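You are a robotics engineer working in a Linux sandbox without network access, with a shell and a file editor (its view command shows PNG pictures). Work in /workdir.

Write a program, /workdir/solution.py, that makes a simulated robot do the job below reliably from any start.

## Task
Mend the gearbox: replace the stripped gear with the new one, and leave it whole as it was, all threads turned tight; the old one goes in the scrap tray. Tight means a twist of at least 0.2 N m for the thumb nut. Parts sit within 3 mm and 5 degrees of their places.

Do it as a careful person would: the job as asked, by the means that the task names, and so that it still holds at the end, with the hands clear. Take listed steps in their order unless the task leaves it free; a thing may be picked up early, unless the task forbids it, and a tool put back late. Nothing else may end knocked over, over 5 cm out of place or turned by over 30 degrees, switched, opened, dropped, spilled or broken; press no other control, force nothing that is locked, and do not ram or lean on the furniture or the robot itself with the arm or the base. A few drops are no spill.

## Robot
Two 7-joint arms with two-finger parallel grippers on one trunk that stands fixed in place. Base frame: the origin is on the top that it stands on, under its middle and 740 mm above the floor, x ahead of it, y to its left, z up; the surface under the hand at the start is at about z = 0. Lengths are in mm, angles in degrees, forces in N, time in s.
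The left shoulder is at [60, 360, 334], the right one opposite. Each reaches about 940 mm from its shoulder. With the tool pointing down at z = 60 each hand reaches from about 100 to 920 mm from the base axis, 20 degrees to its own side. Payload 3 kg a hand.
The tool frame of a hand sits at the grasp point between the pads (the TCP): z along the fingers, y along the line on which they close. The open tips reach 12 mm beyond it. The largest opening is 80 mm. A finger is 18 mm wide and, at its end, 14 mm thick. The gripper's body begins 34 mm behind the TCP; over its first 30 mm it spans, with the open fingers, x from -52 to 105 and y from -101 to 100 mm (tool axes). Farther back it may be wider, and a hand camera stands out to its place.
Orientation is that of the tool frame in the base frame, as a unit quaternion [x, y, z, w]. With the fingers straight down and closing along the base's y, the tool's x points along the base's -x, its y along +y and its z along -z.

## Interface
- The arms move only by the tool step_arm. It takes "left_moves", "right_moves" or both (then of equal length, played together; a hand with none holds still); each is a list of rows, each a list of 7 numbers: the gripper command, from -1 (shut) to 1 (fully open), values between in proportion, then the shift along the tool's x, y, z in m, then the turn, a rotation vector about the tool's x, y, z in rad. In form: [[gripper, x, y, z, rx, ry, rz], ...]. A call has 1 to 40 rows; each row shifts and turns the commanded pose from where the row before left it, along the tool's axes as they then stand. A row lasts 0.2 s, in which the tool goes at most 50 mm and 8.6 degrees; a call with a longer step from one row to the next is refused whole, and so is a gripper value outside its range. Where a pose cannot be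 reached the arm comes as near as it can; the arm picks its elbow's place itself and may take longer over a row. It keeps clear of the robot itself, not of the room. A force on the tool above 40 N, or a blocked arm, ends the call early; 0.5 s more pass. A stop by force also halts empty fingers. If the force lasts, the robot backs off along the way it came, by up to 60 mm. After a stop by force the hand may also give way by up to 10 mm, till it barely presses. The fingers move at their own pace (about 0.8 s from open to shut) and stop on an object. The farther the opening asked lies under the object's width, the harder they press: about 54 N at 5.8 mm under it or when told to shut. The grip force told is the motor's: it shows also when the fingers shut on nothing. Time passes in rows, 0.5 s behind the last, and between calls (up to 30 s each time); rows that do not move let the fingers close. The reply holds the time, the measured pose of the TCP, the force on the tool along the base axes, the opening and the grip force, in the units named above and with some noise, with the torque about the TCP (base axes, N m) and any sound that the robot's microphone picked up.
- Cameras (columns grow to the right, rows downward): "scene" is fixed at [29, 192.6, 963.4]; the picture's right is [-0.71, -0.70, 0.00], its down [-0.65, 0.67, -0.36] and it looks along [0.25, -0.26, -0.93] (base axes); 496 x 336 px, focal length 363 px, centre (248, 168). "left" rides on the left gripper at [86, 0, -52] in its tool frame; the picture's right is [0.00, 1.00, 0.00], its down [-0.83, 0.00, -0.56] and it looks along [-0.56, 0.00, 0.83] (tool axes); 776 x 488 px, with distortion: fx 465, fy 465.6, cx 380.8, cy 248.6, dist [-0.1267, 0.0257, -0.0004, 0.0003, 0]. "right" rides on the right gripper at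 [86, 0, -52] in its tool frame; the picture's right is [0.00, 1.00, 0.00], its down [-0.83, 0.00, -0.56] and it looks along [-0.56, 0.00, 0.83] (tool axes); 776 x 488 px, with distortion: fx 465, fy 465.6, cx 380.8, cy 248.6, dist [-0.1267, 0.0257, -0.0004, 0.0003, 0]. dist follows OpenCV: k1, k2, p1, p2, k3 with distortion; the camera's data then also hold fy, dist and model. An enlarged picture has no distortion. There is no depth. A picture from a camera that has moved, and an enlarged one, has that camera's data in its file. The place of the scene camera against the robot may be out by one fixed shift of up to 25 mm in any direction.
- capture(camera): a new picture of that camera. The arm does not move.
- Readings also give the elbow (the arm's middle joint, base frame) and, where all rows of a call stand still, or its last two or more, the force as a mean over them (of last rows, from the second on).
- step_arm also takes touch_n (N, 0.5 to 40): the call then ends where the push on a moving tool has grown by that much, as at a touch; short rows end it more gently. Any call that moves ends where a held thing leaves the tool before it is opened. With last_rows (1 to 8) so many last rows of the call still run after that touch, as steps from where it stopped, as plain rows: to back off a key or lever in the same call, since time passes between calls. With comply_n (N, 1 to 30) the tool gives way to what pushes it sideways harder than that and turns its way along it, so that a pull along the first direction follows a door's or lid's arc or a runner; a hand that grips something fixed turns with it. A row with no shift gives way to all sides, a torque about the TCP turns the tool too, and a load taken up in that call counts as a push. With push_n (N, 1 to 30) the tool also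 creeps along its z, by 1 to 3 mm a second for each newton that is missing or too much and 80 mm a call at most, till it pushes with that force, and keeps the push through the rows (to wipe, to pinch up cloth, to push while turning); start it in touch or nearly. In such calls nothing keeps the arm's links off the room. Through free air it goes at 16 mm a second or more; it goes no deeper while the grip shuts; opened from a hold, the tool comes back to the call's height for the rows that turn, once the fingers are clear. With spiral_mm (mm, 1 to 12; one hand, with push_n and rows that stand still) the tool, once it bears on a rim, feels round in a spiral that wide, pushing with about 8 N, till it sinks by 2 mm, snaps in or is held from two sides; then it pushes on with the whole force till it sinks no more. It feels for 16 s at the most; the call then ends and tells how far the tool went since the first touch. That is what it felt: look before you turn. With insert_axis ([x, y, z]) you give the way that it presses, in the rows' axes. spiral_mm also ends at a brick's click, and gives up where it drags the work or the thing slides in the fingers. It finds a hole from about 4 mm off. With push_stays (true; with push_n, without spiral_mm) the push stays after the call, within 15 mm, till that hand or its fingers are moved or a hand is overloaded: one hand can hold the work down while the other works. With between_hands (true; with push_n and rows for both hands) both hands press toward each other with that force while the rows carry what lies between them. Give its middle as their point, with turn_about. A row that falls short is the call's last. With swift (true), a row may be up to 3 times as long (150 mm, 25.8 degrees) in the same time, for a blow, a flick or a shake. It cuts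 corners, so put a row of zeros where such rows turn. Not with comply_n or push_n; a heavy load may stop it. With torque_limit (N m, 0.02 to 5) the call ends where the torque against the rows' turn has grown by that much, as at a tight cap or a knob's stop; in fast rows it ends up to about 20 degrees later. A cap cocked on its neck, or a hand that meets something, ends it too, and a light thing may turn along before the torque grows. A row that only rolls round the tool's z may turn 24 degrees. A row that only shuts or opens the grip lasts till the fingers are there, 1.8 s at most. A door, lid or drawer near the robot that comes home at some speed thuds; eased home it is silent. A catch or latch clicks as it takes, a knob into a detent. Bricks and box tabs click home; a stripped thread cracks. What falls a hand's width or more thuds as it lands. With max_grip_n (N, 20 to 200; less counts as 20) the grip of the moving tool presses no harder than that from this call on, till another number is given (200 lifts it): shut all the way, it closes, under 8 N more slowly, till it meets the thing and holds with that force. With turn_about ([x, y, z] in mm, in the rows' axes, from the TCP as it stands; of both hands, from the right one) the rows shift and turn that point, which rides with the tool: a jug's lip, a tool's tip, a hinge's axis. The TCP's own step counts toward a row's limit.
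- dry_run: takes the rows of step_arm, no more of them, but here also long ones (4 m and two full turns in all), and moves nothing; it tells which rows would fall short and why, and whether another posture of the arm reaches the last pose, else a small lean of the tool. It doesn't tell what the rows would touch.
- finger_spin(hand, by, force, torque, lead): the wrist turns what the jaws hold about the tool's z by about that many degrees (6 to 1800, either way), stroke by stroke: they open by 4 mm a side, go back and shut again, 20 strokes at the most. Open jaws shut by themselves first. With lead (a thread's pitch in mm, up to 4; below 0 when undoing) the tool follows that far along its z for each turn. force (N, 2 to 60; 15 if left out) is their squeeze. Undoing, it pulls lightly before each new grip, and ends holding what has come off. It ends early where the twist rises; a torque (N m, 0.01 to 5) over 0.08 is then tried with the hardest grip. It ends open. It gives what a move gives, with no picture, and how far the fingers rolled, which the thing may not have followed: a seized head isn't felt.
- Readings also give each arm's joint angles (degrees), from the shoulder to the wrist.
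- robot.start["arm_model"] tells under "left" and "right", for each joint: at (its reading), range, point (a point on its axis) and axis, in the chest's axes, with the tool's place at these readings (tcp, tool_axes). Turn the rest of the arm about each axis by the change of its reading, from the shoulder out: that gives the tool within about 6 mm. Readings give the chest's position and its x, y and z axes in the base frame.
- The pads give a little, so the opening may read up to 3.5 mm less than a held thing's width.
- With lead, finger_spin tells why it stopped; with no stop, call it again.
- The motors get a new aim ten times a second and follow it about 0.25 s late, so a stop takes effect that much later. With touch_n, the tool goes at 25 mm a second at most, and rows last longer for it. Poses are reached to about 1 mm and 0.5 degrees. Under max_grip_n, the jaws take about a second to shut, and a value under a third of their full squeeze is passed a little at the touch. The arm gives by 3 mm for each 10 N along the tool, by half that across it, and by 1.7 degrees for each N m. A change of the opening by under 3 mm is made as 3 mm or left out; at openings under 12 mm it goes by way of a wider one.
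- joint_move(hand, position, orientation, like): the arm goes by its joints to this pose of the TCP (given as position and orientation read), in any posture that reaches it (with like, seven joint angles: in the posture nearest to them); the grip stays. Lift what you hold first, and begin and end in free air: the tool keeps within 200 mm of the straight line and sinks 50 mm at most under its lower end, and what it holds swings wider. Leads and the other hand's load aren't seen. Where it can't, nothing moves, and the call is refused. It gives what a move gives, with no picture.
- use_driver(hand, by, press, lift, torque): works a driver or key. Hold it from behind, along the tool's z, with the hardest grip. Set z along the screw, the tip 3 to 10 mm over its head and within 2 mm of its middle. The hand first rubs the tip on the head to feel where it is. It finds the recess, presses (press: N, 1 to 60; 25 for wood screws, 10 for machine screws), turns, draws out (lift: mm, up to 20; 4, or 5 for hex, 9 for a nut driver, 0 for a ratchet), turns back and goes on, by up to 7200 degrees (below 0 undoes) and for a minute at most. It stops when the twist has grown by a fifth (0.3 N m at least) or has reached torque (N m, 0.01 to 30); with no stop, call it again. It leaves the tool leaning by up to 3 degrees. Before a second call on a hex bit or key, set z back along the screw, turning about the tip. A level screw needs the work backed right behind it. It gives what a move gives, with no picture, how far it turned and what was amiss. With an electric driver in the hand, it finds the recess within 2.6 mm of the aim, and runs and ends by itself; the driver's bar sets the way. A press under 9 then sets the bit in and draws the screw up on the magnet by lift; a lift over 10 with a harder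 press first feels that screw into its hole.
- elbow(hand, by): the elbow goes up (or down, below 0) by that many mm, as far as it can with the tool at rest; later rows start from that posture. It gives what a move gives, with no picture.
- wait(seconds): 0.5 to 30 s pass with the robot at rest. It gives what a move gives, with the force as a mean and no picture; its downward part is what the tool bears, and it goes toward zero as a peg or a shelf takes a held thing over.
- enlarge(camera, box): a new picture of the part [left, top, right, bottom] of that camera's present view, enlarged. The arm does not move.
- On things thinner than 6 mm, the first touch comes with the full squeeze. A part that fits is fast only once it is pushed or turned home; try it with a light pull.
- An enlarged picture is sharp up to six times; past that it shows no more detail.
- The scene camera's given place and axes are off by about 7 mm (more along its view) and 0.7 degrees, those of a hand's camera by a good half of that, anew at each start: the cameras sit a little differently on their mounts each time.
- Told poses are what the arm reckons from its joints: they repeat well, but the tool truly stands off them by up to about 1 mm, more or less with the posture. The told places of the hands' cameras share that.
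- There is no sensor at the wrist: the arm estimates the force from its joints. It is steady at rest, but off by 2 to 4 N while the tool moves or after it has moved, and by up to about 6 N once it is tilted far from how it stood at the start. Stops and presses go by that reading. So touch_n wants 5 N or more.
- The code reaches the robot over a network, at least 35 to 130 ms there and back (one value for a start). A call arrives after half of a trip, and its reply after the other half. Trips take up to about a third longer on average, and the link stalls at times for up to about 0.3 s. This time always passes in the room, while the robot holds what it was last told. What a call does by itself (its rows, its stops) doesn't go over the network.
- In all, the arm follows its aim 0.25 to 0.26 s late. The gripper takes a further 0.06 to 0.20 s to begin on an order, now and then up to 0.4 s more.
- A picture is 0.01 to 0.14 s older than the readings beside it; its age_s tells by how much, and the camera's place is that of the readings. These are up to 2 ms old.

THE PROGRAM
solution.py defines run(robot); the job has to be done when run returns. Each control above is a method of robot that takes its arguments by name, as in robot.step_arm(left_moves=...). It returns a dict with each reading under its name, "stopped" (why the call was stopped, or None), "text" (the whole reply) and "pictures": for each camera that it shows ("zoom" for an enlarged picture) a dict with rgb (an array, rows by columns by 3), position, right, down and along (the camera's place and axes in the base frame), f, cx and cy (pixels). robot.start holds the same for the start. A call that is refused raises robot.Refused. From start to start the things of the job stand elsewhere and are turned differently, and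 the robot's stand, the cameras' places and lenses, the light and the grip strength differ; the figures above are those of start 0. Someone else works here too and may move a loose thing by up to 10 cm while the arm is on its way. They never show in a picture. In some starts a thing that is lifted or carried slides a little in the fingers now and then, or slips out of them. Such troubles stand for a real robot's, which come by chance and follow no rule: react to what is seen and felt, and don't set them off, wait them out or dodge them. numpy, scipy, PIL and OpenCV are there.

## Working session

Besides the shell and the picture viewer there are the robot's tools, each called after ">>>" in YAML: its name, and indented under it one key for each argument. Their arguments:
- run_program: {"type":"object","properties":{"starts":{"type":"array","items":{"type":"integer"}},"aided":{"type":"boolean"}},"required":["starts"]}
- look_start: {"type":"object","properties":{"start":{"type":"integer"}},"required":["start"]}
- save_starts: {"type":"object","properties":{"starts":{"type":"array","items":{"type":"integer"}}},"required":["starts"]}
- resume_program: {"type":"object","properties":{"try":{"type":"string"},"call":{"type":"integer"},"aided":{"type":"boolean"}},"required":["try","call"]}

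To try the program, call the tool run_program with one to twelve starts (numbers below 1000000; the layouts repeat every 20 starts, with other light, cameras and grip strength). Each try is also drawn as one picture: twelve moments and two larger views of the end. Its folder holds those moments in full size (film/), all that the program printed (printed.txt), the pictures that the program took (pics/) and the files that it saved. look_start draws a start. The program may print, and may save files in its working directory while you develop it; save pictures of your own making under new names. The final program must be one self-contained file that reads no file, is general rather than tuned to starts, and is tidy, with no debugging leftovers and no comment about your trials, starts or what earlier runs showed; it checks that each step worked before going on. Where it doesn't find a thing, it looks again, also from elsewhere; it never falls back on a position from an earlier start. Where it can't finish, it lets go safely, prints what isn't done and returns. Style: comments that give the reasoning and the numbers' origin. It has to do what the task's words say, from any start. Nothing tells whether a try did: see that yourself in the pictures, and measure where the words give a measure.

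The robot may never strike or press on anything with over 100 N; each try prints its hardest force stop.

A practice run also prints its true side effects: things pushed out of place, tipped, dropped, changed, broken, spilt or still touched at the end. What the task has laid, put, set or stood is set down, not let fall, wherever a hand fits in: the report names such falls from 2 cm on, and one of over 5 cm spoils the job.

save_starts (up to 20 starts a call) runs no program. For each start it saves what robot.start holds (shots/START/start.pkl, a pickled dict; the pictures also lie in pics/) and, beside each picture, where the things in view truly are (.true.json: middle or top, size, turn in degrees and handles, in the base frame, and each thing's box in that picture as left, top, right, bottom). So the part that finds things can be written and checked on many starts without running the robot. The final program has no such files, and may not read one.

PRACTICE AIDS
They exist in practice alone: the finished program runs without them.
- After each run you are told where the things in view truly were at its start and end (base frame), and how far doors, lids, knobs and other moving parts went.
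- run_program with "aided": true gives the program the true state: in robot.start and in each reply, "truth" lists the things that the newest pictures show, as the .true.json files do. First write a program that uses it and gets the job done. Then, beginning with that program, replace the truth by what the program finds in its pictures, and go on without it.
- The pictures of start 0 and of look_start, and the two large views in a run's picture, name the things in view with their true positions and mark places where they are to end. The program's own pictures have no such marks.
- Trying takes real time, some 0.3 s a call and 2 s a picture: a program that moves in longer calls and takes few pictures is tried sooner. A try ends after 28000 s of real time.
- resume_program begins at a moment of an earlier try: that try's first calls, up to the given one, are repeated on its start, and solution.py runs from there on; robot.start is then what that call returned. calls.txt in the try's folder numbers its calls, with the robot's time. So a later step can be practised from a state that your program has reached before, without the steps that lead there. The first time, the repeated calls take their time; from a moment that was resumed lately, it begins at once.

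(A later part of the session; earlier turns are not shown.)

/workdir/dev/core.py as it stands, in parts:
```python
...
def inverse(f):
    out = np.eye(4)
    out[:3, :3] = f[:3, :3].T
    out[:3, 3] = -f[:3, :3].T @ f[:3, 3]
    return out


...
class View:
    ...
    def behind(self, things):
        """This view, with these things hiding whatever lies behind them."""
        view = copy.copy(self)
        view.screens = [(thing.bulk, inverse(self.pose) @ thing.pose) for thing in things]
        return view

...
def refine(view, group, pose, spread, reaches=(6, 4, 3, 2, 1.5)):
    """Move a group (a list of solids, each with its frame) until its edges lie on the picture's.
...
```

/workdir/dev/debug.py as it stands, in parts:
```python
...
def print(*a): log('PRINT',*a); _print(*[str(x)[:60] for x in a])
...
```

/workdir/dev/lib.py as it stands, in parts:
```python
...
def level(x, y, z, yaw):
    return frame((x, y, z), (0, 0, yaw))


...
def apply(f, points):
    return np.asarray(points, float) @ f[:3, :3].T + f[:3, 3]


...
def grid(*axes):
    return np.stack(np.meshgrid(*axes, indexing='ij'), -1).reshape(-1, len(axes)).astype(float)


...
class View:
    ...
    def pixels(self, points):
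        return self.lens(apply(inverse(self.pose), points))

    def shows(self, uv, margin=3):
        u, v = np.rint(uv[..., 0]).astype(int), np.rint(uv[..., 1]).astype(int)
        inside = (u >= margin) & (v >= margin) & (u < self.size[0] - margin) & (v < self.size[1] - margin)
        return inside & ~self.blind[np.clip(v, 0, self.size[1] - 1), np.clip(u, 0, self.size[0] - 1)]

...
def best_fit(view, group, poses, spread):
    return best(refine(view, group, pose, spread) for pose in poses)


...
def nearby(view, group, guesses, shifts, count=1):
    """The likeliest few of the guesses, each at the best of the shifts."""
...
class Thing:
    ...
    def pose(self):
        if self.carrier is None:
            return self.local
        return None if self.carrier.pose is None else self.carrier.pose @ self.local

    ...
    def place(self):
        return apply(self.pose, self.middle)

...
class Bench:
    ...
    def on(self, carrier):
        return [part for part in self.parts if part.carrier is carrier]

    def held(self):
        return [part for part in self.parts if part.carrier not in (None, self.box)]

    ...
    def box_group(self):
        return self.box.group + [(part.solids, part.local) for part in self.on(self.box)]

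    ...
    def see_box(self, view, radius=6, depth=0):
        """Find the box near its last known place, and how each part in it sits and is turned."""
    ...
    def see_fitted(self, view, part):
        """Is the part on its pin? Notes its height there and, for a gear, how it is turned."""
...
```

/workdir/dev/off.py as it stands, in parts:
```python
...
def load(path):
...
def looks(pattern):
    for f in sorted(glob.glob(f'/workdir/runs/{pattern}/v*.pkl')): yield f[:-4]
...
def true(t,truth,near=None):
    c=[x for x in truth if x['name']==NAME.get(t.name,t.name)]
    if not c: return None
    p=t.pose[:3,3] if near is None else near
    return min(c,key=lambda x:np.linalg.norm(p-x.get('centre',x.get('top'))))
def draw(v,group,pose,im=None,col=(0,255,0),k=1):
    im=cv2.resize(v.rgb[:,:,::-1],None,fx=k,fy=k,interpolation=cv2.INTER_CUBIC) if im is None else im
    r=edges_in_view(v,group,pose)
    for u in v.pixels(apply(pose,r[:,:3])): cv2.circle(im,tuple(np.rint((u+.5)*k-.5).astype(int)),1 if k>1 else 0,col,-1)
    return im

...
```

```bash
cd /workdir/runs/034_start12; sed -n 530,600p log.txt | cut -c1-150 | awk '{$1=$1};1' | sed -e "s/{'max_grip_n': 25}//" | cut -c1-120; sed -n 684,710p log.txt | cut -c1-190
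```

```text
[366 794s] l n=7  [157.2 -22.2 84.7] yaw 139.3 tilt 0.2 w 23.3 F [-3.3, -2.8, 1.1] T 0.06 j [ 3 20 63 154 -48 24 -111]
[367 797s] l n=6 [157.9 -22.3 85. ] yaw -150.7 tilt 0.3 w 33.4 F [-0.3, 0.1, 0.9] T 0.06 j [ 16 13 52 155 -32 19 -52] el
[368 799s] l n=7  [157.7 -22.8 84.8] yaw 139.8 tilt 0.2 w 23.5 F [-3.3, 2.3, 8.4] T 0.08 j [ 3 20 63 153 -47 25 -111]
[369 801s] l n=6 [158.2 -22.9 85.3] yaw -151.0 tilt 0.2 w 33.4 F [0.5, -1.3, 0.5] T 0.03 j [ 16 13 52 155 -32 20 -53] el
[370 804s] l n=7  [157.9 -22.9 85.1] yaw 139.9 tilt 0.2 w 23.5 F [-0.6, -1.3, 0.6] T -0.06 j [ 3 20 63 154 -48 24 -111
[371 806s] l n=6 [158.7 -23.1 85.5] yaw -150.9 tilt 0.3 w 33.4 F [0.6, -0.1, 0.4] T 0.05 j [ 16 13 52 155 -32 19 -53] el
[372 808s] l n=7  [157.5 -21.8 84.2] yaw 139.9 tilt 0.2 w 23.8 F [-1.7, -0.1, 0.3] T 0.02 j [ 3 20 63 153 -48 25 -111]
[373 810s] l n=6 [157.9 -22.6 85.1] yaw -151.4 tilt 0.2 w 33.6 F [0.0, -0.7, 0.4] T 0.03 j [ 17 13 52 155 -32 20 -53] el
[374 813s] l n=7  [157.5 -22.1 83.7] yaw 140.0 tilt 0.2 w 23.8 F [-3.1, 0.1, 0.7] T 0.15 j [ 4 20 62 154 -48 24 -110]
[375 815s] l n=6 [158.5 -22.9 84.1] yaw -151.0 tilt 0.1 w 32.6 F [0.7, -1.0, 0.9] T 0.02 j [ 17 13 52 155 -32 20 -52] el
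[376 818s] l n=7  [157.5 -21.9 83.8] yaw 139.5 tilt 0.3 w 23.8 F [-3.2, 2.0, 5.4] T 0.03 j [ 4 20 62 154 -48 24 -110]
[377 820s] l n=6 [157.8 -22.6 84.5] yaw -151.0 tilt 0.2 w 32.9 F [0.3, -0.9, 0.5] T 0.05 j [ 17 13 52 155 -32 20 -52] el
[378 823s] l n=7  [157.7 -22.8 84. ] yaw 140.4 tilt 0.4 w 23.8 F [-1.2, -0.8, 0.2] T 0.03 j [ 4 20 62 154 -48 24 -110]
[379 825s] l n=6 [157.9 -23.1 84.5] yaw -151.2 tilt 0.1 w 33.6 F [0.5, -0.1, 0.4] T 0.05 j [ 17 13 52 155 -32 20 -52] el
[380 827s] l n=7  [157.9 -22.5 84. ] yaw 139.8 tilt 0.2 w 24.0 F [-4.1, -1.1, 0.9] T 0.11 j [ 4 20 62 154 -48 24 -111]
[381 829s] l n=6 [158.7 -22.4 83.9] yaw -151.2 tilt 0.2 w 32.9 F [0.6, 0.2, 0.8] T 0.12 j [ 17 13 52 155 -32 19 -53] ely
[382 832s] l n=7  [157.4 -22.4 83.7] yaw 139.9 tilt 0.4 w 24.0 F [-3.1, -1.2, 0.3] T 0.09 j [ 4 20 62 153 -47 24 -111]
[383 834s] l n=6 [158.5 -22.8 84.2] yaw -150.9 tilt 0.4 w 33.1 F [0.7, -0.7, 1.2] T -0.05 j [ 18 13 51 155 -32 20 -52] e
[384 836s] l n=7  [156.8 -22.4 83.8] yaw 140.1 tilt 0.3 w 24.2 F [-2.5, -1.4, 1.0] T -0.03 j [ 4 20 62 154 -47 24 -110
[385 838s] l n=6 [158. -22.8 84.2] yaw -151.3 tilt 0.3 w 33.1 F [0.9, -1.0, 0.5] T -0.01 j [ 17 13 52 155 -32 19 -53] el
[386 841s] l n=7  [157.3 -21.9 82.7] yaw 140.0 tilt 0.3 w 24.2 F [-4.1, -1.3, 0.8] T 0.1 j [ 5 20 62 154 -48 24 -110]
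[387 843s] l n=6 [158. -22.2 83.3] yaw -151.0 tilt 0.2 w 33.1 F [0.0, 1.0, 0.9] T 0.03 j [ 18 13 51 155 -32 19 -52] ely 
[388 846s] l n=7  [157.5 -22.8 82.8] yaw 139.8 tilt 0.1 w 24.2 F [-3.1, -2.2, 2.0] T -0.03 j [ 4 20 62 153 -48 24 -110
[389 848s] l n=6 [158. -22.8 83.3] yaw -151.0 tilt 0.2 w 33.4 F [0.2, -0.3, 0.7] T 0.0 j [ 18 13 50 155 -33 19 -52] ely 
[390 851s] l n=7  [157.6 -22.8 83. ] yaw 139.6 tilt 0.2 w 24.2 F [-3.7, -2.7, 0.0] T 0.08 j [ 4 20 62 153 -48 24 -111]
[391 854s] l n=6 [159. -22.8 83.4] yaw -150.6 tilt 0.4 w 33.1 F [0.3, -0.7, 0.5] T 0.02 j [ 17 13 51 155 -32 19 -52] ely
[392 856s] l n=7  [157.2 -23. 82.8] yaw 139.5 tilt 0.2 w 23.3 F [-4.0, -0.8, 0.7] T -0.07 j [ 5 20 62 153 -48 24 -111
[393 859s] l n=6 [158. -22.7 82.8] yaw -151.1 tilt 0.2 w 33.4 F [1.3, -1.0, 0.6] T -0.02 j [ 18 13 50 155 -33 20 -52] el
[394 862s] l n=7  [157.3 -22.9 82.3] yaw 139.8 tilt 0.3 w 23.5 F [-2.4, -2.4, 1.4] T 0.06 j [ 5 20 62 153 -48 24 -111]
[395 864s] l n=6 [158.1 -23. 82.8] yaw -150.9 tilt 0.1 w 33.4 F [1.1, -1.3, 0.1] T 0.08 j [ 18 13 51 155 -32 20 -52] ely
[396 867s] l n=7  [157.1 -23. 82.6] yaw 139.9 tilt 0.3 w 23.5 F [-2.8, -4.9, 1.0] T 0.08 j [ 5 20 61 153 -48 24 -110]
[397 869s] l n=6 [158.4 -22.6 82.9] yaw -151.0 tilt 0.2 w 33.4 F [0.6, -1.4, -0.3] T 0.06 j [ 18 13 51 155 -33 19 -52] e
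[398 872s] l n=7  [157.2 -23.2 82.2] yaw 139.8 tilt 0.3 w 23.5 F [-3.4, -1.8, 0.3] T 0.07 j [ 5 20 61 153 -48 24 -110]
[399 874s] l n=6 [158.9 -23.2 82.5] yaw -150.9 tilt 0.1 w 33.4 F [0.5, -1.1, 0.5] T 0.02 j [ 18 14 50 155 -33 20 -52] el
[400 877s] l n=7  [156.4 -22.3 81.9] yaw 139.6 tilt 0.5 w 23.5 F [-2.1, 1.7, 2.1] T 0.05 j [ 5 20 61 154 -48 24 -110]
[401 879s] l n=6 [157.7 -22.7 82.3] yaw -150.6 tilt 0.1 w 33.4 F [0.6, -1.3, 0.6] T -0.05 j [ 18 13 50 155 -33 19 -51] e
[402 881s] l n=7  [156.7 -22.9 81.7] yaw 139.4 tilt 0.2 w 23.3 F [-3.8, 0.5, 3.9] T 0.08 j [ 5 20 61 153 -48 24 -110]
[403 883s] l n=6 [158.4 -22.5 82.2] yaw -150.8 tilt 0.2 w 33.4 F [0.9, -0.5, 0.4] T 0.02 j [ 18 13 50 155 -33 19 -52] el
[404 886s] l n=7  [156.6 -23.2 81.4] yaw 139.8 tilt 0.4 w 23.5 F [-2.6, -3.6, 1.1] T 0.01 j [ 5 20 61 153 -48 24 -110]
[405 889s] l n=6 [157.9 -22.6 82.3] yaw -151.0 tilt 0.0 w 33.4 F [1.0, -0.4, -0.1] T -0.03 j [ 18 13 50 155 -33 19 -52] 
[406 891s] l n=7  [156.9 -23.1 80.3] yaw 139.8 tilt 0.2 w 23.5 F [-3.8, -2.3, 1.1] T 0.08 j [ 6 20 61 153 -49 24 -110]
[407 894s] l n=6 [158.4 -23.1 81.2] yaw -151.1 tilt 0.1 w 33.4 F [0.6, 0.1, 1.0] T 0.03 j [ 18 14 50 155 -33 19 -52] ely
[408 896s] l n=7  [156.8 -22.9 80.4] yaw 140.1 tilt 0.2 w 23.3 F [-3.1, -1.9, -0.1] T -0.02 j [ 6 20 60 153 -49 24 -11
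[409 899s] l n=6 [158. -22.7 81.2] yaw -151.3 tilt 0.0 w 33.4 F [0.5, -0.5, 0.6] T 0.08 j [ 19 14 50 155 -33 19 -52] ely
[410 902s] l n=7  [156.8 -23. 81.2] yaw 140.4 tilt 0.4 w 23.5 F [-4.2, -2.9, 0.9] T 0.1 j [ 6 20 60 153 -48 24 -109]
[411 904s] l n=6 [158.6 -22.8 81.5] yaw -151.4 tilt 0.0 w 33.4 F [1.1, -1.8, 0.7] T -0.01 j [ 19 14 50 155 -33 19 -52] e
[412 907s] l n=7  [157.7 -23.4 80.6] yaw 140.5 tilt 0.5 w 24.0 F [-1.7, -0.9, 0.7] T 0.27 j [ 6 20 60 153 -49 23 -109]
[413 909s] l n=6 [158. -22.3 81.1] yaw -151.6 tilt 0.5 w 33.1 F [-0.1, -1.0, 1.0] T 0.07 j [ 19 14 49 155 -34 19 -51] el
[414 912s] l n=7  [157.3 -23.9 81.8] yaw 139.9 tilt 0.1 w 24.0 F [-2.1, -2.6, 4.3] T 0.11 j [ 5 20 61 153 -48 24 -110]
[415 914s] l n=6 [158. -22.5 81.1] yaw -151.1 tilt 0.3 w 33.1 F [-0.4, 1.9, 0.3] T -0.06 j [ 18 14 50 155 -33 19 -52] el
[416 917s] l n=7  [158.4 -24.9 81.7] yaw 140.5 tilt 0.1 w 23.5 F [0.3, -3.6, 4.2] T 0.23 j [ 5 20 61 153 -48 24 -110]
[417 919s] l n=6 [158. -22.9 81.2] yaw -151.5 tilt 0.2 w 33.8 F [-1.0, 1.5, -1.2] T 0.04 j [ 19 14 49 155 -34 19 -52] el
[418 922s] l n=7  [161.6 -24. 81.8] yaw 139.7 tilt 0.2 w 0.0 F [0.1, -1.3, 0.0] T 0.09 j [ 4 21 61 153 -48 24 -111] e
[418 922s] PRINT stopped in row 7 (left hand): the held thing left the tool; the commanded pose is now the measured one
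[418 922s] BACK_OFF
[419 924s] l n=1 [161.6 -24. 81.8] yaw 139.7 tilt 0.2 w 26.9 F [-0.1, -0.9, 0.1] T 0.09 j [ 5 21 61 153 -48 24 -111] ely
[420 926s] l n=7 [162. -23.7 139.7] yaw 139.7 tilt 0.2 w 26.9 F [0.8, -0.7, -0.6] T -0.07 j [ -27 18 96 155 -35 32 -120]
[420 926s] STRAIGHTEN
[421 933s] l n=33 [380.6 0.3 250. ] yaw -0.1 tilt 0.2 w 26.9 F [-0.5, -1.8, 1.5] T 0.15 j [-77 8 126 137 -9 48 55] ely 3
[422 937s] l JM [379.5 0.1 250. ] yaw 0.1 tilt 0.2 w 26.9 F [0.5, -1.6, -0.3] T -0.03 j [ 30 -5 18 138 2 48 47] ely 313
[422 937s] SCREW_ON thumb nut
[422 937s] BACK_OFF
[422 937s] grasp [158. -23. 81.] yaw -158 tilt 1 askew 0 w 24 body 22.0 tips 3.0
[423 943s] l n=25 [158.8 -22.3 139.8] yaw -157.6 tilt 0.6 w 33.1 F [0.4, -0.2, 1.3] T 0.09 j [ 58 -4 18 158 3 26 -84] el
[424 943s] LOOK 49
[424 943s] see_box gearbox False at [258. -1. 39.] err [11.9 -4.5 0.2] yaw 4.3 tilt 0.6/0 0.2s [0.11]
[424 943s] SEARCH gearbox
[425 949s] l n=25 [349.2 1. 411. ] yaw -0.4 tilt 29.7 w 33.1 F [0.7, -0.2, 0.5] T -0.04 j [ 33 -4 9 111 20 96 39] ely 31
[426 949s] LOOK 50
[426 949s] find gearbox True at [246. 4. 38.] err [ 0.4 0.5 -0.8] yaw 0.1 tilt 0.6/0 1.6s [0.68]
[426 949s] PRINT the gearbox was not in its place
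[490 1028s]   -> wring 0.32
[491 1029s]    l n=4  [145.2  -9.5 140.2] yaw 149.5 tilt 0.3 w 33.1 F [1.1, -0.2, -0.1] T 0.05 j [  58   -6   20  160    6   26 -138] ely 309 
[492 1029s] LOOK 53
[492 1029s]   see_box gearbox True at [246.   4.  39.] err [ 1.1 -0.1 -0.4] yaw -0.3 tilt 0.6/0   0.4s [0.7,red0.0,new0.0,blu0.78,gre0.76,cov0.61,thu0.0,thu0.43]
[492 1029s]   see_fitted thumb nut False at [145.  -9.  73.] err [1.2 0.6 0.6] yaw -0.0 tilt 0.6/0 h 0.0  0.0s [0.43]
[492 1029s] SEARCH thumb nut
[493 1037s]    l n=32  [348.4  -0.3 411.2] yaw 0.4 tilt 29.9 w 33.1 F [0.8, -0.2, -0.3] T -0.09 j [ 32  -4  10 111  20  96  40] ely 317 
[494 1037s] LOOK 54
[494 1037s]   find thumb nut True at [144. -10.  77.] err [-0.3 -0.   4.9] yaw 0.0 tilt 26.2/0   0.9s [0.75,0.75,0.82,0.56,0.56,0.69,0.69,0.77,0.56,0.35,0.66,0.51,0.69,0.49,0.29,0.43,0.3,0.5
[494 1037s] PRINT the thumb nut was not in its place
[494 1037s] BACK_OFF
[494 1037s] SCREW_ON thumb nut
[494 1037s]     grasp [149. -10.  86.] yaw -9 tilt 32 askew 6 w 24 body 19.0 tips 3.6
[495 1041s]    l n=12  [182.1  -7.9 136.9] yaw -9.3 tilt 32.0 w 33.1 F [0.4, 0.2, 0.8] T -0.01 j [ 41   3  21 148  37  50  23] ely 277 
[496 1041s] LOOK 55
[496 1041s]   see_loose thumb nut True at [145.  -9.  75.] err [1.2 0.6 2.7] yaw -0.0 tilt 0.6/0   0.3s [0.74,0.66,0.67,0.32,0.52]
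[496 1041s]     grasp [145.  -9.  83.] yaw -168 tilt 1 askew 0 w 24 body 28.0 tips 3.9
[497 1047s]    l n=25  [144.7  -8.6 142.5] yaw -167.9 tilt 0.4 w 33.1 F [1.0, -0.6, 2.0] T 0.16 j [ 50  -7  29 160   9  26 -97] ely 311 
[498 1047s] LOOK 56
[498 1047s]   see_box gearbox True at [246.   4.  39.] err [ 1.1 -0.5 -0. ] yaw -0.4 tilt 0.4/0   0.4s [0.71,red0.0,new0.0,blu0.83,gre0.75,cov0.67,thu0.0,thu0.7]
[498 1047s]   see_fitted thumb nut True at [145. -10.  73.] err [1.2 0.1 1.2] yaw -0.0 tilt 0.4/0 h 0.0  0.0s [0.72]
[498 1047s]     grasp [145. -10.  81.] yaw -162 tilt 0 askew 0 w 24 body 21.0 tips 3.0
[499 1049s]    l n=2  [145.7 -10.4 110.8] yaw -162.2 tilt 0.7 w 33.1 F [1.2, -1.5, 1.2] T 0.06 j [ 47   0  30 160   2  20 -87] ely 280 
[500 1051s]    l n=8 {'touch_n': 8} [145.4  -9.4  82.2] yaw -162.3 tilt 0.3 w 33.1 F [1.0, -1.0, 1.1] T 0.12 j [ 48   7  26 159 -11  15 -78] ely 254 
[500 1051s] UNSCREW thumb nut
[501 1052s]    l n=5  [145.6  -9.5  81.7] yaw 153.8 tilt 0.5 w 33.1 F [0.5, -1.4, 0.8] T 0.04 j [  40    8   33  159  -15   15 -119] ely 255 
[502 1054s]    l n=5 {'max_grip_n': 200} [145.3  -9.2  81.7] yaw -167.9 tilt 0.2 w 23.0 F [-0.9, 2.6, 2.7] T -0.03 j [ 46   7  28 159 -13  15 -82] ely 254 
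```

```bash
cd /workdir/dev; cat m.py off.py; python m.py ../runs/034_start12 v053,v056 2 776; for s in 16 17 7; do echo == $s; grep -n -E "PRINT|TEXT" ../runs/034_start$s/log.txt | cut -c1-160; done
```

```text
import sys,cv2,numpy as np
d=sys.argv[1]; n=sys.argv[2].split(','); cols=int(sys.argv[3]) if len(sys.argv)>3 else 2; w=int(sys.argv[4]) if len(sys.argv)>4 else 776
h=int(w*488/776)
ims=[]
for k in n:
    im=cv2.imread(f'{d}/x_{k}.png') 
    if im is None: im=cv2.imread(f'{d}/{k}.png')
    s=min(w/im.shape[1],h/im.shape[0]); im=cv2.resize(im,None,fx=s,fy=s,interpolation=cv2.INTER_AREA)
    c=np.zeros((h,w,3),'uint8'); c[:im.shape[0],:im.shape[1]]=im[:h,:w]
    cv2.putText(c,k,(5,20),0,0.6,(0,255,255),2); ims.append(c)
while len(ims)%cols: ims.append(ims[0]*0)
cv2.imwrite('/workdir/dev/v.png',np.vstack([np.hstack(ims[i:i+cols]) for i in range(0,len(ims),cols)]))
"""offline: rebuild a Bench and View from a saved look"""
import sys,pickle,glob,cv2,numpy as np
sys.path.insert(0,'/workdir/dev')
import lib
from lib import *
np.set_printoptions(suppress=True,precision=2,linewidth=200)
class FakeArm(Arm):
    def __init__(s,d):
        s.side=d['side']; s.sign=1 if s.side=='left' else -1; s.shoulder=np.array([60.,360*s.sign]); s.pose=d['pose']; s.mount=d['mount']; s.width=d['width']; s.calibrated=d['calibrated']
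def load(path):
    d=pickle.load(open(path+'.pkl','rb')); pic=dict(d['pic']); pic['rgb']=cv2.imread(path+'.png')[:,:,::-1]
    arm=FakeArm(d); v=View(pic); v.hand,v.pose=arm.pose,arm.pose@arm.mount
    v=v.without([apply(arm.pose,finger(arm.width,s)) for s in(-1,1)],3 if arm.calibrated else 40)
    b=Bench()
    st=d['state']
    for t,(n,c,l) in zip(b.things[:4]+b.parts,st[:4]+st[-8:]):
        t.carrier={'box':b.box,'hand':arm,None:None}[c]; t.local=l
    return b,v,arm,d['truth']
def looks(pattern):
    for f in sorted(glob.glob(f'/workdir/runs/{pattern}/v*.pkl')): yield f[:-4]
def state(path): return pickle.load(open(path+'.pkl','rb'))
NAME={'gearbox':'gearbox base','cover':'clear cover','scrap tray':'scrap','leaflet':'gearbox leaflet'}
def true(t,truth,near=None):
    c=[x for x in truth if x['name']==NAME.get(t.name,t.name)]
    if not c: return None
    p=t.pose[:3,3] if near is None else near
    return min(c,key=lambda x:np.linalg.norm(p-x.get('centre',x.get('top'))))
def draw(v,group,pose,im=None,col=(0,255,0),k=1):
    im=cv2.resize(v.rgb[:,:,::-1],None,fx=k,fy=k,interpolation=cv2.INTER_CUBIC) if im is None else im
    r=edges_in_view(v,group,pose)
    for u in v.pixels(apply(pose,r[:,:3])): cv2.circle(im,tuple(np.rint((u+.5)*k-.5).astype(int)),1 if k>1 else 0,col,-1)
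    return im

import re
def events(pattern):
    """(path of look, name of see-function, part name, line) from the logs"""
    for f in sorted(glob.glob(f'/workdir/runs/{pattern}/log.txt')):
        n=None
        for l in open(f):
            m=re.search(r'LOOK (\d+)',l)
            if m: n=int(m[1])
            m=re.search(r'\]   (see_\w+|find) (.+?) (True|False)',l)
            if m: yield f[:-7]+f'v{n:03}',m[1],m[2],l.strip()
def err(t,truth):
    x=true(t,truth)
    return (t.place-x['centre']).round(1),round(wrap(heading(t.pose)-x['yaw'],t.pitch or 1e-3),1),round(float(tilt(t.pose)),1),x.get('tilt')
== 16
297:[189 448s] PRINT the blue gear has moved
371:[231 546s] PRINT the cover stopped 16 mm over its place
628:[401 885s] PRINT The gearbox is mended, and the stripped gear lies in the scrap tray.
== 17
316:[201 498s] PRINT the fingers missed the cover
329:[207 516s] PRINT the cover has moved
612:[402 888s] PRINT The gearbox is mended, and the stripped gear lies in the scrap tray.
== 7
246:[156 403s] PRINT the stripped gear has moved
587:[376 831s] PRINT The gearbox is mended, and the stripped gear lies in the scrap tray.[ WARN:0@0.007] global loadsave.cpp:275 findDecoder imread_('../runs/034_start12/x_v053.png'): can't open/read file: check file path/integrity
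[ WARN:0@0.014] global loadsave.cpp:275 findDecoder imread_('../runs/034_start12/x_v056.png'): can't open/read file: check file path/integrity
```

View /workdir/dev/v.png

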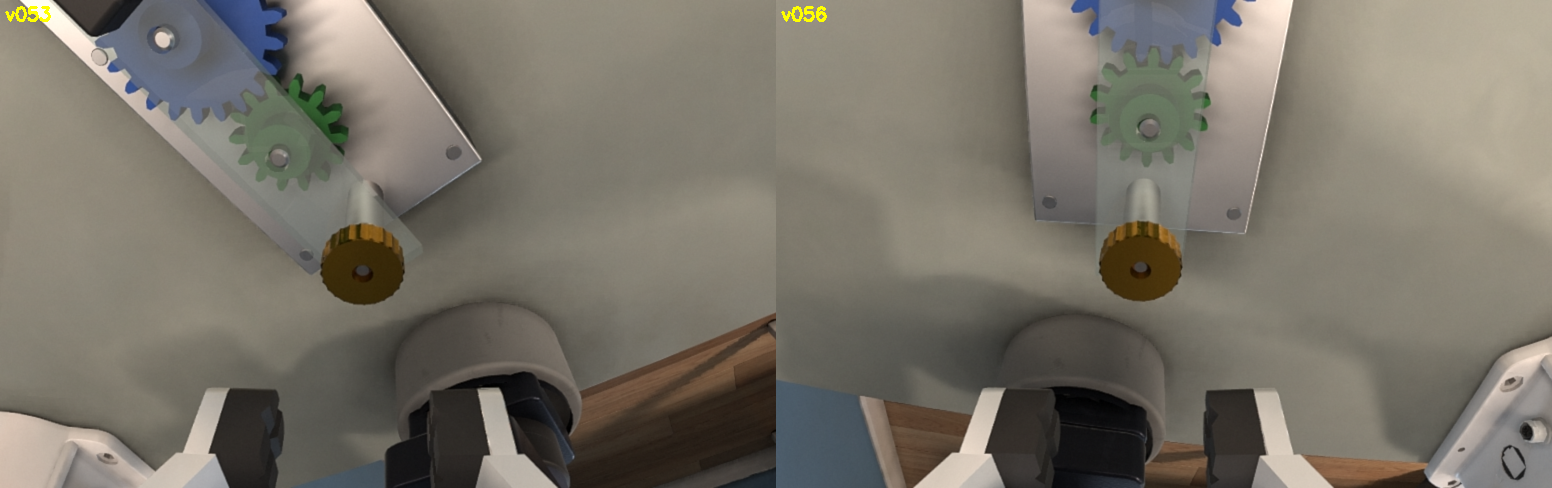

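```bash
cd /workdir/dev; cat > t40.py <<'E'
from off import *
b,v,arm,truth=load('../runs/034_start12/v053')
print(b.see_box(v))
nut=min(b.nuts,key=lambda n:n.place[0])
print(b.see_fitted(v,nut),nut.local[:3,3])
im=draw(v,b.box_group(),b.box.pose,k=4)
cv2.imwrite('v.png',im[600:1300,1000:2000])
for sp in (0.05,0.3,0.5,1):
    f=refine(v.behind([o for o in b.on(b.box) if o is not nut]),nut.group,nut.pose,(sp,sp,2,.05,.05,4)); print(sp,f.share,(inverse(b.box.pose)@f.pose)[:3,3])
E
python t40.py; grep -n "def refine" -A48 core.py
```

```text
True
False [102.   0.  65.]
0.05 0.4306569343065693 [102.04   0.04  64.93]
0.3 0.7737226277372263 [102.41   0.37  64.88]
0.5 0.781021897810219 [102.46   0.37  64.83]
1 0.7883211678832117 [102.52   0.35  64.76]
357:def refine(view, group, pose, spread, reaches=(6, 4, 3, 2, 1.5)):
358-    """Move a group (a list of solids, each with its frame) until its edges lie on the picture's.
359-
360-    `spread` says how far the pose may be off: along x, y and z, then about them."""
361-    camera, spread, x = inverse(view.pose), np.array(spread, float), np.zeros(6)
362-
363-    def moved(y):
364-        return frame(pose[:3, 3] + y[:3], y[3:]) @ frame(-pose[:3, 3]) @ pose
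365-
366-    def matches(reach):
367-        rows = edges_in_view(view, group, moved(x))
368-        uv, normal = project_edges(view, rows, camera @ moved(x))
369-        return rows[:, :3], uv, normal, *nearest_edges(view, uv, normal, reach)
370-
371-    for reach in reaches:
372-        points, uv, normal, offset, strength = matches(reach)
373-        slope = np.array([((view.lens(apply(camera @ moved(x + 0.01 * e), points)) - uv) * normal).sum(1) / 0.01
374-                          for e in np.eye(6)]).T
375-        step = np.zeros(6)
376-        for _ in range(6):
377-            weight = (strength / (strength + 4)) ** 2 / (1 + ((slope @ step - offset) / (0.35 * reach)) ** 2)
378-            step = np.linalg.solve(slope.T @ (slope * weight[:, None]) + np.diag(spread ** -2),
379-                                   slope.T @ (weight * offset) - x / spread ** 2)
380-        x = x + step
381-    close = max(1.0, 0.3 * view.scale(moved(x)[:3, 3]))  # 1 px or 0.3 mm
382-    *_, offset, strength = matches(1.5 * close)
383-    matched, count = np.sum((np.abs(offset) < close) & (strength > 1.5)), len(offset) + 10
384-    return Fit(matched - 0.4 * count, matched / count, moved(x))
385-
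386-
387-def best_fit(view, group, poses, spread):
388-    return best(refine(view, group, pose, spread) for pose in poses)
389-
390-
391-def thinned(rows, count):
392-    return rows[np.linspace(0, len(rows) - 1, min(count, len(rows))).astype(int)]
393-
394-
395-def sweep(view, outline, attitudes, places, step, count):
396-    """The likeliest few poses of an outline among all these attitudes and places (a `step` apart)."""
397-    places = places[view.shows(view.pixels(places))]
398-    if not len(places):
399-        return []
400-    camera, rows = inverse(view.pose), thinned(outline.rows, 32)
401-    slack = int(np.clip(round(0.6 * step * np.median(view.scale(places))), 1, 6))
402-    scores = np.array([likeness(view, rows, camera @ shifted(attitude, places), slack) for attitude in attitudes])
403-    found = []
404-    while len(found) < count and scores.max() > 0:
405-        a, p = np.unravel_index(scores.argmax(), scores.shape)
```

View /workdir/dev/v.png

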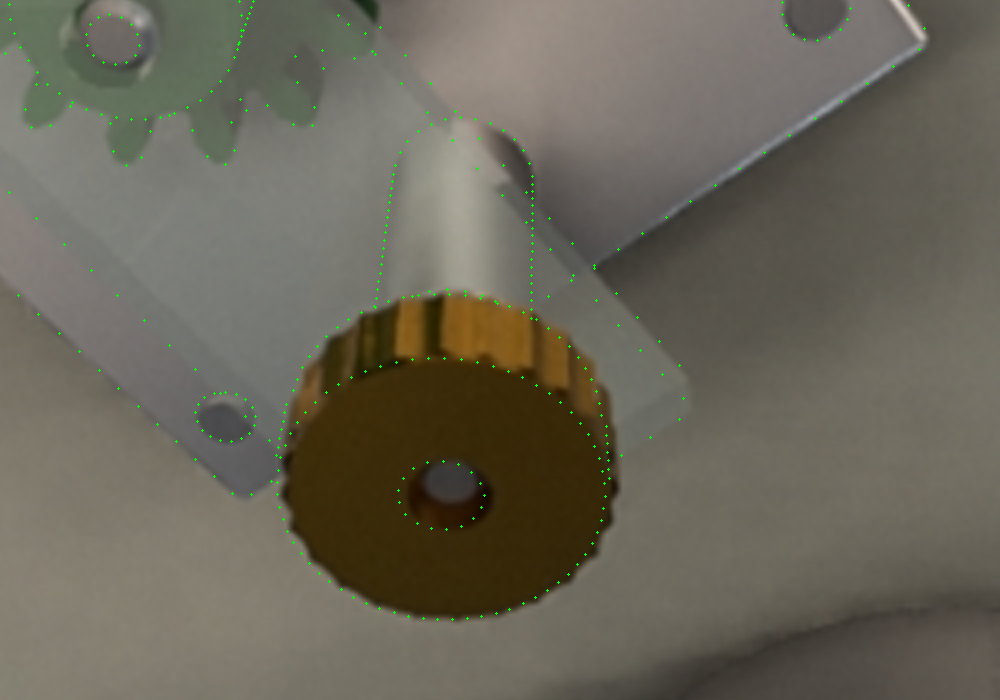

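```bash
cd /workdir/dev; cat > t41.py <<'E'
from off import *
import multiprocessing as mp, collections
def fitted(b,view,part,sp):
    view = view.behind([o for o in b.on(b.box) + b.held() if o is not part])
    guesses = [b.box.pose @ level(part.along, 0, part.seat, phase) for phase in part.phases]
    poses = nearby(view, part.group, guesses, grid([0], [0], np.arange(0, 10)), 2)
    fit = best_fit(view, part.group, poses, (sp, sp, 2, 0.05, 0.05, 4))
    return fit
def one(p):
    b,v,arm,truth=load(p); out=[]
    if not arm.calibrated or not b.see_box(v): return out
    tb=true(b.box,truth)
    for part in b.parts:
        if part in (b.red,b.green): continue
        at=apply(b.box.pose,(part.along,0,part.seat+part.high[2]/2))
        if not v.shows(v.pixels(at[None]))[0] or np.linalg.norm(at-v.pose[:3,3])>330: continue
        t=true(part,truth,at)
        d=None if t is None else np.array(t['centre'])-at
        there=d is not None and np.hypot(*d[:2])<4 and d[2]<10
        if not there and (part in b.held() or any(o.along==part.along for o in b.on(b.box)+b.held() if o is not part)): continue
        r=[]
        for sp in (0.05,0.2,0.3):
            f=fitted(b,v,part,sp)
            r+=[f.share, np.nan if f.pose is None or not there else (inverse(b.box.pose)@f.pose)[2,3]-part.seat-(t['centre'][2]-(tb['centre'][2]-38.5 if tb else 0)-part.seat-part.high[2]/2)]
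        out.append((part.name,there,p,r))
    return out
ps=[p for p in looks('034*')]
with mp.Pool(8) as P: R=sum(P.map(one,ps),[])
G=collections.defaultdict(list)
for n,t,p,r in R: G[n,t].append((r,p))
for k in sorted(G):
    a=np.array([r for r,p in G[k]],float); print(k,len(a))
    for i in range(3):
        s,h=a[:,2*i],a[:,2*i+1]
        print('   share',np.percentile(s,[0,2,10,50,90,98,100]),'n>=.5',(s>=.5).sum(),'h',np.nanpercentile(h[s>=.5],[0,2,50,98,100]) if k[1] else '')
    if not k[1]: print([p[-18:] for r,p in G[k] if r[4]>=.5][:8])
E
nproc; time python t41.py
```

```text
2
('blue gear', np.False_) 48
   share [0.06 0.07 0.08 0.11 0.16 0.2  0.22] n>=.5 0 h 
   share [0.07 0.07 0.08 0.11 0.16 0.2  0.22] n>=.5 0 h 
   share [0.05 0.07 0.09 0.12 0.16 0.21 0.24] n>=.5 0 h 
[]
('blue gear', np.True_) 195
   share [0.43 0.56 0.64 0.74 0.85 0.88 0.89] n>=.5 194 h [-0.01  0.2   0.52  0.92  1.49]
   share [0.53 0.6  0.66 0.74 0.86 0.88 0.9 ] n>=.5 195 h [0.08 0.17 0.47 0.79 1.18]
   share [0.54 0.6  0.66 0.74 0.86 0.88 0.9 ] n>=.5 195 h [0.02 0.07 0.45 0.8  0.96]
('cover', np.False_) 92
   share [0.08 0.08 0.11 0.16 0.26 0.31 0.43] n>=.5 0 h 
   share [0.08 0.09 0.1  0.18 0.26 0.3  0.4 ] n>=.5 0 h 
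   share [0.08 0.08 0.11 0.18 0.26 0.32 0.38] n>=.5 0 h 
[]
('cover', np.True_) 121
   share [0.53 0.54 0.59 0.68 0.79 0.84 0.88] n>=.5 121 h [-1.13 -0.81  0.01  1.3   1.68]
   share [0.52 0.56 0.61 0.7  0.8  0.86 0.88] n>=.5 121 h [-1.35 -0.84  0.07  1.41  1.62]
   share [0.55 0.57 0.62 0.71 0.81 0.86 0.89] n>=.5 121 h [-1.54 -0.93  0.09  1.42  1.65]
('new gear', np.True_) 126
   share [0.52 0.61 0.67 0.78 0.85 0.89 0.89] n>=.5 126 h [-0.13  0.01  0.53  1.02  1.45]
   share [0.53 0.6  0.69 0.79 0.85 0.89 0.9 ] n>=.5 126 h [0.1  0.27 0.65 1.01 1.38]
   share [0.53 0.6  0.69 0.79 0.86 0.89 0.9 ] n>=.5 126 h [0.22 0.28 0.74 1.14 1.37]
('stripped gear', np.False_) 10
   share [0.6  0.6  0.6  0.76 0.88 0.89 0.89] n>=.5 10 h 
   share [0.61 0.61 0.62 0.77 0.88 0.89 0.89] n>=.5 10 h 
   share [0.61 0.61 0.62 0.77 0.88 0.89 0.89] n>=.5 10 h 
['ns/034_start2/v016', 'ns/034_start2/v017', 'ns/034_start7/v012', 'ns/034_start7/v013', 'ns/034_start7/v014', 'ns/034_start7/v028', 'ns/034_start7/v029', 'ns/034_start7/v030']
('stripped gear', np.True_) 110
   share [0.   0.43 0.51 0.75 0.85 0.87 0.9 ] n>=.5 100 h [0.33 0.36 0.51 0.69 0.71]
   share [0.   0.44 0.52 0.76 0.85 0.88 0.9 ] n>=.5 99 h [0.33 0.34 0.55 0.77 1.01]
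   share [0.   0.44 0.52 0.76 0.85 0.88 0.9 ] n>=.5 100 h [0.32 0.33 0.59 0.82 1.1 ]
('thumb nut', np.False_) 159
   share [0.01 0.03 0.04 0.1  0.16 0.22 0.35] n>=.5 0 h 
   share [0.01 0.03 0.05 0.1  0.16 0.23 0.35] n>=.5 0 h 
   share [0.01 0.03 0.05 0.1  0.16 0.24 0.32] n>=.5 0 h 
[]
('thumb nut', np.True_) 108
   share [0.43 0.59 0.67 0.76 0.85 0.88 0.89] n>=.5 107 h [-0.91 -0.07  0.5   0.83  0.95]
   share [0.63 0.69 0.73 0.78 0.87 0.9  0.91] n>=.5 108 h [-0.4  -0.12  0.5   0.86  0.91]
   share [0.64 0.7  0.74 0.79 0.87 0.9  0.91] n>=.5 108 h [-0.47 -0.08  0.51  0.96  1.09]
real	3m32.962s
user	6m54.245s
sys	0m4.960s
```

```bash
cd /workdir/runs; sed -n 340,400p 034_start16/log.txt | cut -c1-210; echo; sed -n 300,335p 034_start17/log.txt | cut -c1-210
```

```text
[213 502s] LOOK 42
[213 502s]   see_box gearbox True at [226.  70.  38.] err [ 0.3  0.7 -0.7] yaw -0.2 tilt 0.2/0   0.3s [0.75,red0.82,new0.8,blu0.75,gre0.81]
[213 502s]   see_held cover True at [226.  70.  99.] err [ 3.5 -4.4 -0.7] yaw 179.5 tilt 0.5/1  [  0.2   2.4 -19.7   0.4   0.3  90. ] 0.1s [0.58]
[214 504s]    r n=3  [224.3  71.2  99.3] yaw -128.9 tilt 0.4 w 21.4 F [0.0, 0.5, 1.1] T 0.09 j [  15   20   50  143  -33   28 -138] ely -259 
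[215 504s]    r n=1  [225.1  71.9  99.1] yaw -129.1 tilt 0.8 w 21.4 F [-0.1, 0.6, 0.7] T 0.12 j [  15   20   49  142  -33   29 -138] ely -258 
[216 506s]    r n=12 {'touch_n': 6} [225.3  72.3  95.7] yaw -128.8 tilt 0.6 w 21.4 F [0.6, 0.2, 0.8] T 0.06 j [  15   21   49  142  -34   28 -138] ely -257 STOP stopped in row 4 (right hand): the force on the t
[217 507s]    r n=10 {'touch_n': 9} [224.8  71.7  95.8] yaw -129.2 tilt 0.3 w 21.4 F [-0.7, -0.8, 1.0] T 0.07 j [  15   20   49  143  -34   28 -138] ely -257 STOP stopped in row 3 (right hand): the force on the
[217 507s]   -> feel_down 16.29
[217 507s] SWAY cover
[218 515s]    r n=38  [225.3  72.1  95.6] yaw -129.4 tilt 0.4 w 21.4 F [-0.3, 0.7, 5.8] T 0.05 j [  15   21   49  142  -34   28 -137] ely -257 
[219 516s]    r n=10 {'touch_n': 6} [225.4  72.6  95.9] yaw -129.3 tilt 0.4 w 21.4 F [0.1, 0.0, 3.0] T 0.11 j [  16   21   49  142  -34   28 -137] ely -257 STOP stopped in row 3 (right hand): the force on the t
[220 517s]    r n=10 {'touch_n': 9} [225.1  72.3  96. ] yaw -129.3 tilt 0.4 w 21.4 F [-0.1, 0.8, 4.0] T 0.11 j [  16   20   49  142  -34   28 -137] ely -257 STOP stopped in row 3 (right hand): the force on the 
[220 517s]   -> feel_down 16.49
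[220 517s] SWAY cover
[221 526s]    r n=38  [225.7  72.7  95.6] yaw -129.3 tilt 0.7 w 21.4 F [0.3, 1.1, 5.0] T -0.12 j [  15   21   49  142  -34   29 -138] ely -257 
[222 527s]    r n=10 {'touch_n': 6} [225.5  72.3  95.6] yaw -129.3 tilt 0.6 w 21.4 F [-0.4, 0.5, 2.0] T -0.06 j [  15   21   49  142  -34   29 -137] ely -257 STOP stopped in row 2 (right hand): the force on the
[223 528s]    r n=10 {'touch_n': 9} [225.4  72.4  95.6] yaw -129.2 tilt 0.4 w 21.4 F [0.5, -0.2, 2.0] T -0.08 j [  15   21   49  142  -34   28 -137] ely -257 STOP stopped in row 3 (right hand): the force on the
[223 528s]   -> feel_down 16.09
[223 528s]   -> slide_on 16.09
[224 529s]    r n=2 {'touch_n': 12} [225.4  72.5 101.4] yaw -129.2 tilt 0.4 w 21.4 F [-1.2, -0.6, 0.3] T 0.03 j [  14   20   50  143  -33   29 -138] ely -260 
[225 529s] LOOK 43
[225 529s]   see_held cover True at [227.  71.  91.] err [ 4.2 -4.2 -1.8] yaw 179.8 tilt 0.5/1  [ -0.    2.4 -19.7   0.6   0.6  90. ] 0.1s [0.62]
[225 529s] SET_DOWN cover
[226 540s]    r n=36  [391.8 -71.9  57.1] yaw 0.0 tilt 0.9 w 21.4 F [-0.7, 1.2, 0.9] T 0.1 j [ 27  17  11 148 -16  16  53] ely -267 
[227 541s]    r n=3  [391.8 -72.9  34.4] yaw 0.0 tilt 1.0 w 21.4 F [-0.7, 0.4, 1.5] T 0.01 j [ 29  21   8 147 -18  12  55] ely -256 
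[228 544s]    r n=9 {'touch_n': 6} [392.3 -72.2  19. ] yaw -0.1 tilt 0.6 w 21.4 F [0.3, 0.0, 2.2] T 0.08 j [ 30  24   7 146 -19  10  55] ely -249 STOP stopped in row 9 (right hand): the force on the tool change
[228 544s]   -> feel_down -0.67
[229 545s]    r n=1  [392.3 -72.2  18.9] yaw 0.0 tilt 0.6 w 31.3 F [0.2, -0.1, 2.1] T 0.11 j [ 30  24   7 146 -19  10  55] ely -249 
[230 546s]    r n=4  [391.3 -72.7  79.3] yaw -0.1 tilt 0.6 w 31.3 F [-1.0, 0.0, 0.2] T -0.15 j [ 24  13  15 149 -11  18  49] ely -280 
[231 546s] LOOK 44
[231 546s]   see_loose cover True at [392. -70.   8.] err [ 1.2  5.4 -2. ] yaw 180.0 tilt 1.5/0   0.8s [0.59,0.6]
[231 546s] PRINT the cover stopped 16 mm over its place
[231 546s] BACK_OFF
[232 549s]    r n=8  [391.4 -72.4 139.5] yaw 0.0 tilt 0.6 w 31.3 F [0.4, -0.8, -0.2] T 0.04 j [ 22   2  19 150  -2  27  43] ely -301 
[232 549s] REFIT cover
[232 549s]     grasp [392. -72.  19.] yaw -0 tilt 2 askew 0 w 22 body 21.0 tips 3.0
[233 551s]    r n=5  [390.5 -72.6  78.4] yaw -0.1 tilt 1.5 w 31.3 F [-1.5, 0.0, 2.1] T 0.18 j [ 24  13  14 149 -14  17  52] ely -279 
[234 551s] LOOK 45
[234 551s]   see_loose cover True at [393. -74.   8.] err [ 1.6  0.7 -1.9] yaw 0.2 tilt 1.1/0   0.9s [0.62,0.64]
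[234 551s]     grasp [392. -72.  19.] yaw 0 tilt 1 askew 0 w 22 body 21.0 tips 3.0
[235 553s]    r n=4  [390.6 -72.7  78.4] yaw 0.5 tilt 1.2 w 31.3 F [-1.4, 0.2, 1.8] T 0.13 j [ 24  13  15 149 -13  17  50] ely -280 
[236 553s] LOOK 46
[236 553s]   see_loose cover True at [393. -70.   8.] err [ 1.7  5.3 -1.9] yaw 179.8 tilt 1.2/0   0.8s [0.6,0.62]
[236 553s]     grasp [393. -72.  19.] yaw -0 tilt 1 askew 0 w 22 body 20.0 tips 3.0
[237 556s]    r n=4  [391.8 -72.   79.2] yaw -0.1 tilt 1.3 w 31.3 F [-0.7, 0.2, 1.2] T 0.01 j [ 25  13  14 149 -14  18  52] ely -279 
[238 556s] LOOK 47
[238 556s]   see_loose cover True at [392. -75.   8.] err [ 1.3  0.4 -1.9] yaw -0.6 tilt 1.0/0   0.9s [0.6,0.63]
[238 556s]     grasp [392. -72.  19.] yaw -1 tilt 1 askew 0 w 22 body 19.0 tips 3.0
[239 558s]    r n=4  [391.5 -70.7  78.2] yaw -0.6 tilt 0.9 w 31.3 F [-0.7, 0.1, 1.0] T 0.0 j [ 24  14  15 148 -13  19  52] ely -278 
[240 558s] LOOK 48
[240 558s]   see_loose cover True at [392. -75.   8.] err [ 1.3  0.4 -1.7] yaw -0.5 tilt 1.6/0   0.8s [0.64,0.64]
[240 558s]     grasp [392. -72.  19.] yaw -1 tilt 2 askew 0 w 22 body 20.0 tips 3.0
[241 560s]    r n=2  [391.6 -71.2  48.4] yaw -0.6 tilt 1.4 w 31.3 F [-0.6, -0.6, 0.4] T 0.02 j [ 28  19  10 147 -19  15  56] ely -264 
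[242 562s]    r n=8 {'touch_n': 8} [392.  -72.6  19.7] yaw -0.7 tilt 1.7 w 31.3 F [-0.7, 0.2, 0.8] T 0.09 j [ 31  24   6 146 -22  10  59] ely -247 
[242 562s] PICK_UP cover
[243 563s]    r n=1 {'max_grip_n': 40} [392.  -72.6  19.7] yaw -0.7 tilt 1.7 w 21.1 F [-1.1, 0.0, 3.3] T 0.04 j [ 31  24   6 146 -22  10  59] ely -247 
[244 565s]    r n=6 {'touch_n': 10} [392.2 -72.7  39. ] yaw -0.7 tilt 1.7 w 21.1 F [-0.8, 0.2, -0.5] T 0.11 j [ 29  20   8 147 -20  13  58] ely -258 
[244 565s] SLIDE_ON cover
[245 569s]    r n=17  [224.1  71.2 109.7] yaw 50.6 tilt 0.2 w 21.1 F [-0.2, -0.2, 0.6] T 0.09 j [ 36  12  31 144 -14  26  29] ely -246 
[246 569s] LOOK 49
[246 569s]   see_box gearbox True at [226.  70.  38.] err [ 0.   0.9 -0.6] yaw -0.5 tilt 0.3/0   0.3s [0.72,red0.81,new0.74,blu0.75,gre0.84]

[193 484s]   -> slide_on -0.37
[194 486s]    l n=1  [388.3 -72.   62.2] yaw -40.7 tilt 0.5 w 27.0 F [0.3, -0.5, 2.3] T 0.0 j [ 21  31  29 127 -30  29  33] ely 242 
[195 487s]    l n=4  [388.4 -71.5 121.9] yaw -40.7 tilt 0.5 w 27.0 F [1.1, 0.3, -0.6] T -0.2 j [ 16  22  35 129 -22  34  27] ely 262 
[196 487s] LOOK 36
[196 487s]   see_box gearbox True at [388. -54.  39.] err [ 0.2  0.6 -0.3] yaw -0.3 tilt 0.4/0   0.5s [0.78,red0.82,new0.72,blu0.85,gre0.9]
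[196 487s]   see_fitted blue gear True at [388. -72.  49.] err [0.5 0.2 0.3] yaw 8.1 tilt 0.4/0 h 0.0  0.0s [0.85]
[196 487s] REFIT cover
[196 487s]     grasp [208. -40.  20.] yaw -135 tilt 1 askew 0 w 22 body 35.0 tips 3.0
[197 492s]    l n=16  [207.3 -38.5  79.2] yaw -134.7 tilt 1.1 w 31.1 F [0.8, 0.5, 1.0] T 0.12 j [ 10  21  52 149 -45  23 -33] ely 269 
[198 492s] LOOK 37
[198 492s]   see_loose cover True at [210. -41.  10.] err [ 0.1 -0.4 -0.3] yaw 0.0 tilt 0.4/0   0.9s [0.85,0.85]
[198 492s]     grasp [208. -40.  20.] yaw -135 tilt 0 askew 0 w 22 body 35.0 tips 3.0
[199 494s]    l n=2  [207.9 -39.7  50.6] yaw -135.1 tilt 0.5 w 31.1 F [0.1, 0.9, 1.3] T 0.12 j [ 16  26  44 146 -53  22 -28] ely 251 
[200 496s]    l n=8 {'touch_n': 8} [209.  -39.4  20.6] yaw -135.1 tilt 0.5 w 31.1 F [-0.7, -0.2, 1.2] T 0.08 j [ 22  31  36 144 -60  20 -22] ely 232 
[200 496s] PICK_UP cover
[201 498s]    l n=1 {'max_grip_n': 40} [208.4 -39.3  19.9] yaw -135.1 tilt 0.1 w 0.0 F [0.3, -0.1, 1.0] T 0.01 j [ 22  31  37 143 -60  21 -22] ely 231 
[201 498s] PRINT the fingers missed the cover
[201 498s] BACK_OFF
[202 499s]    l n=1  [208.4 -39.3  19.9] yaw -135.1 tilt 0.1 w 27.0 F [0.2, 0.1, 1.1] T 0.01 j [ 22  31  37 143 -60  21 -22] ely 231 
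[203 503s]    l n=14  [208.2 -38.5 140. ] yaw -135.1 tilt 0.1 w 27.0 F [-0.1, 0.2, -0.4] T -0.25 j [-17  10  84 151 -21  29 -51] ely 301 
[203 503s] STRAIGHTEN
[204 508s]    l n=22  [379.8   0.1 250.8] yaw 0.1 tilt 0.4 w 27.0 F [-0.3, -0.8, -0.4] T -0.27 j [-70  11 119 137 -13  48  58] ely 354 
[205 512s]    l JM [379.7   0.6 249.8] yaw 0.0 tilt 0.1 w 27.0 F [0.1, 1.6, -0.5] T -0.3 j [ 34  -5  15 138   2  48  47] ely 314 
[205 512s] REFIT cover
[205 512s]     grasp [208. -40.  20.] yaw -135 tilt 0 askew 0 w 22 body 35.0 tips 3.0
[206 516s]    l n=21  [208.5 -39.5  81.1] yaw -134.9 tilt 0.5 w 31.1 F [0.3, 0.5, 0.3] T -0.19 j [ 43  12  24 151 -16  18 -54] ely 240 
[207 516s] LOOK 38
[207 516s]   see_loose cover True at [178.  38.  10.] err [1.8 0.1 0. ] yaw 0.8 tilt 3.3/0   4.0s [0.12,0.15,cov0.51]
[207 516s]     grasp [176.  40.  20.] yaw -132 tilt 3 askew 0 w 22 body 26.0 tips 3.0
[207 516s] PRINT the cover has moved
[207 516s] BACK_OFF
[208 523s]    l n=7  [208.4 -39.5 139.9] yaw -134.8 tilt 0.5 w 31.1 F [0.0, -0.1, -1.9] T -0.37 j [ 39   1  30 152  -1  27 -65] ely 280 
[208 523s] REFIT cover
[208 523s] STRAIGHTEN
[209 528s]    l n=21  [379.4  -0.5 249.6] yaw -0.2 tilt 0.3 w 31.1 F [-0.5, -0.3, -1.1] T -0.2 j [ 24  -6  25 138   3  47  46] ely 311 
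[210 529s]    l JM [379.5   0.4 249.9] yaw -0.3 tilt 0.3 w 31.1 F [-0.7, 0.0, -1.4] T -0.16 j [ 31  -5  17 138   2  47  47] ely 314 
```

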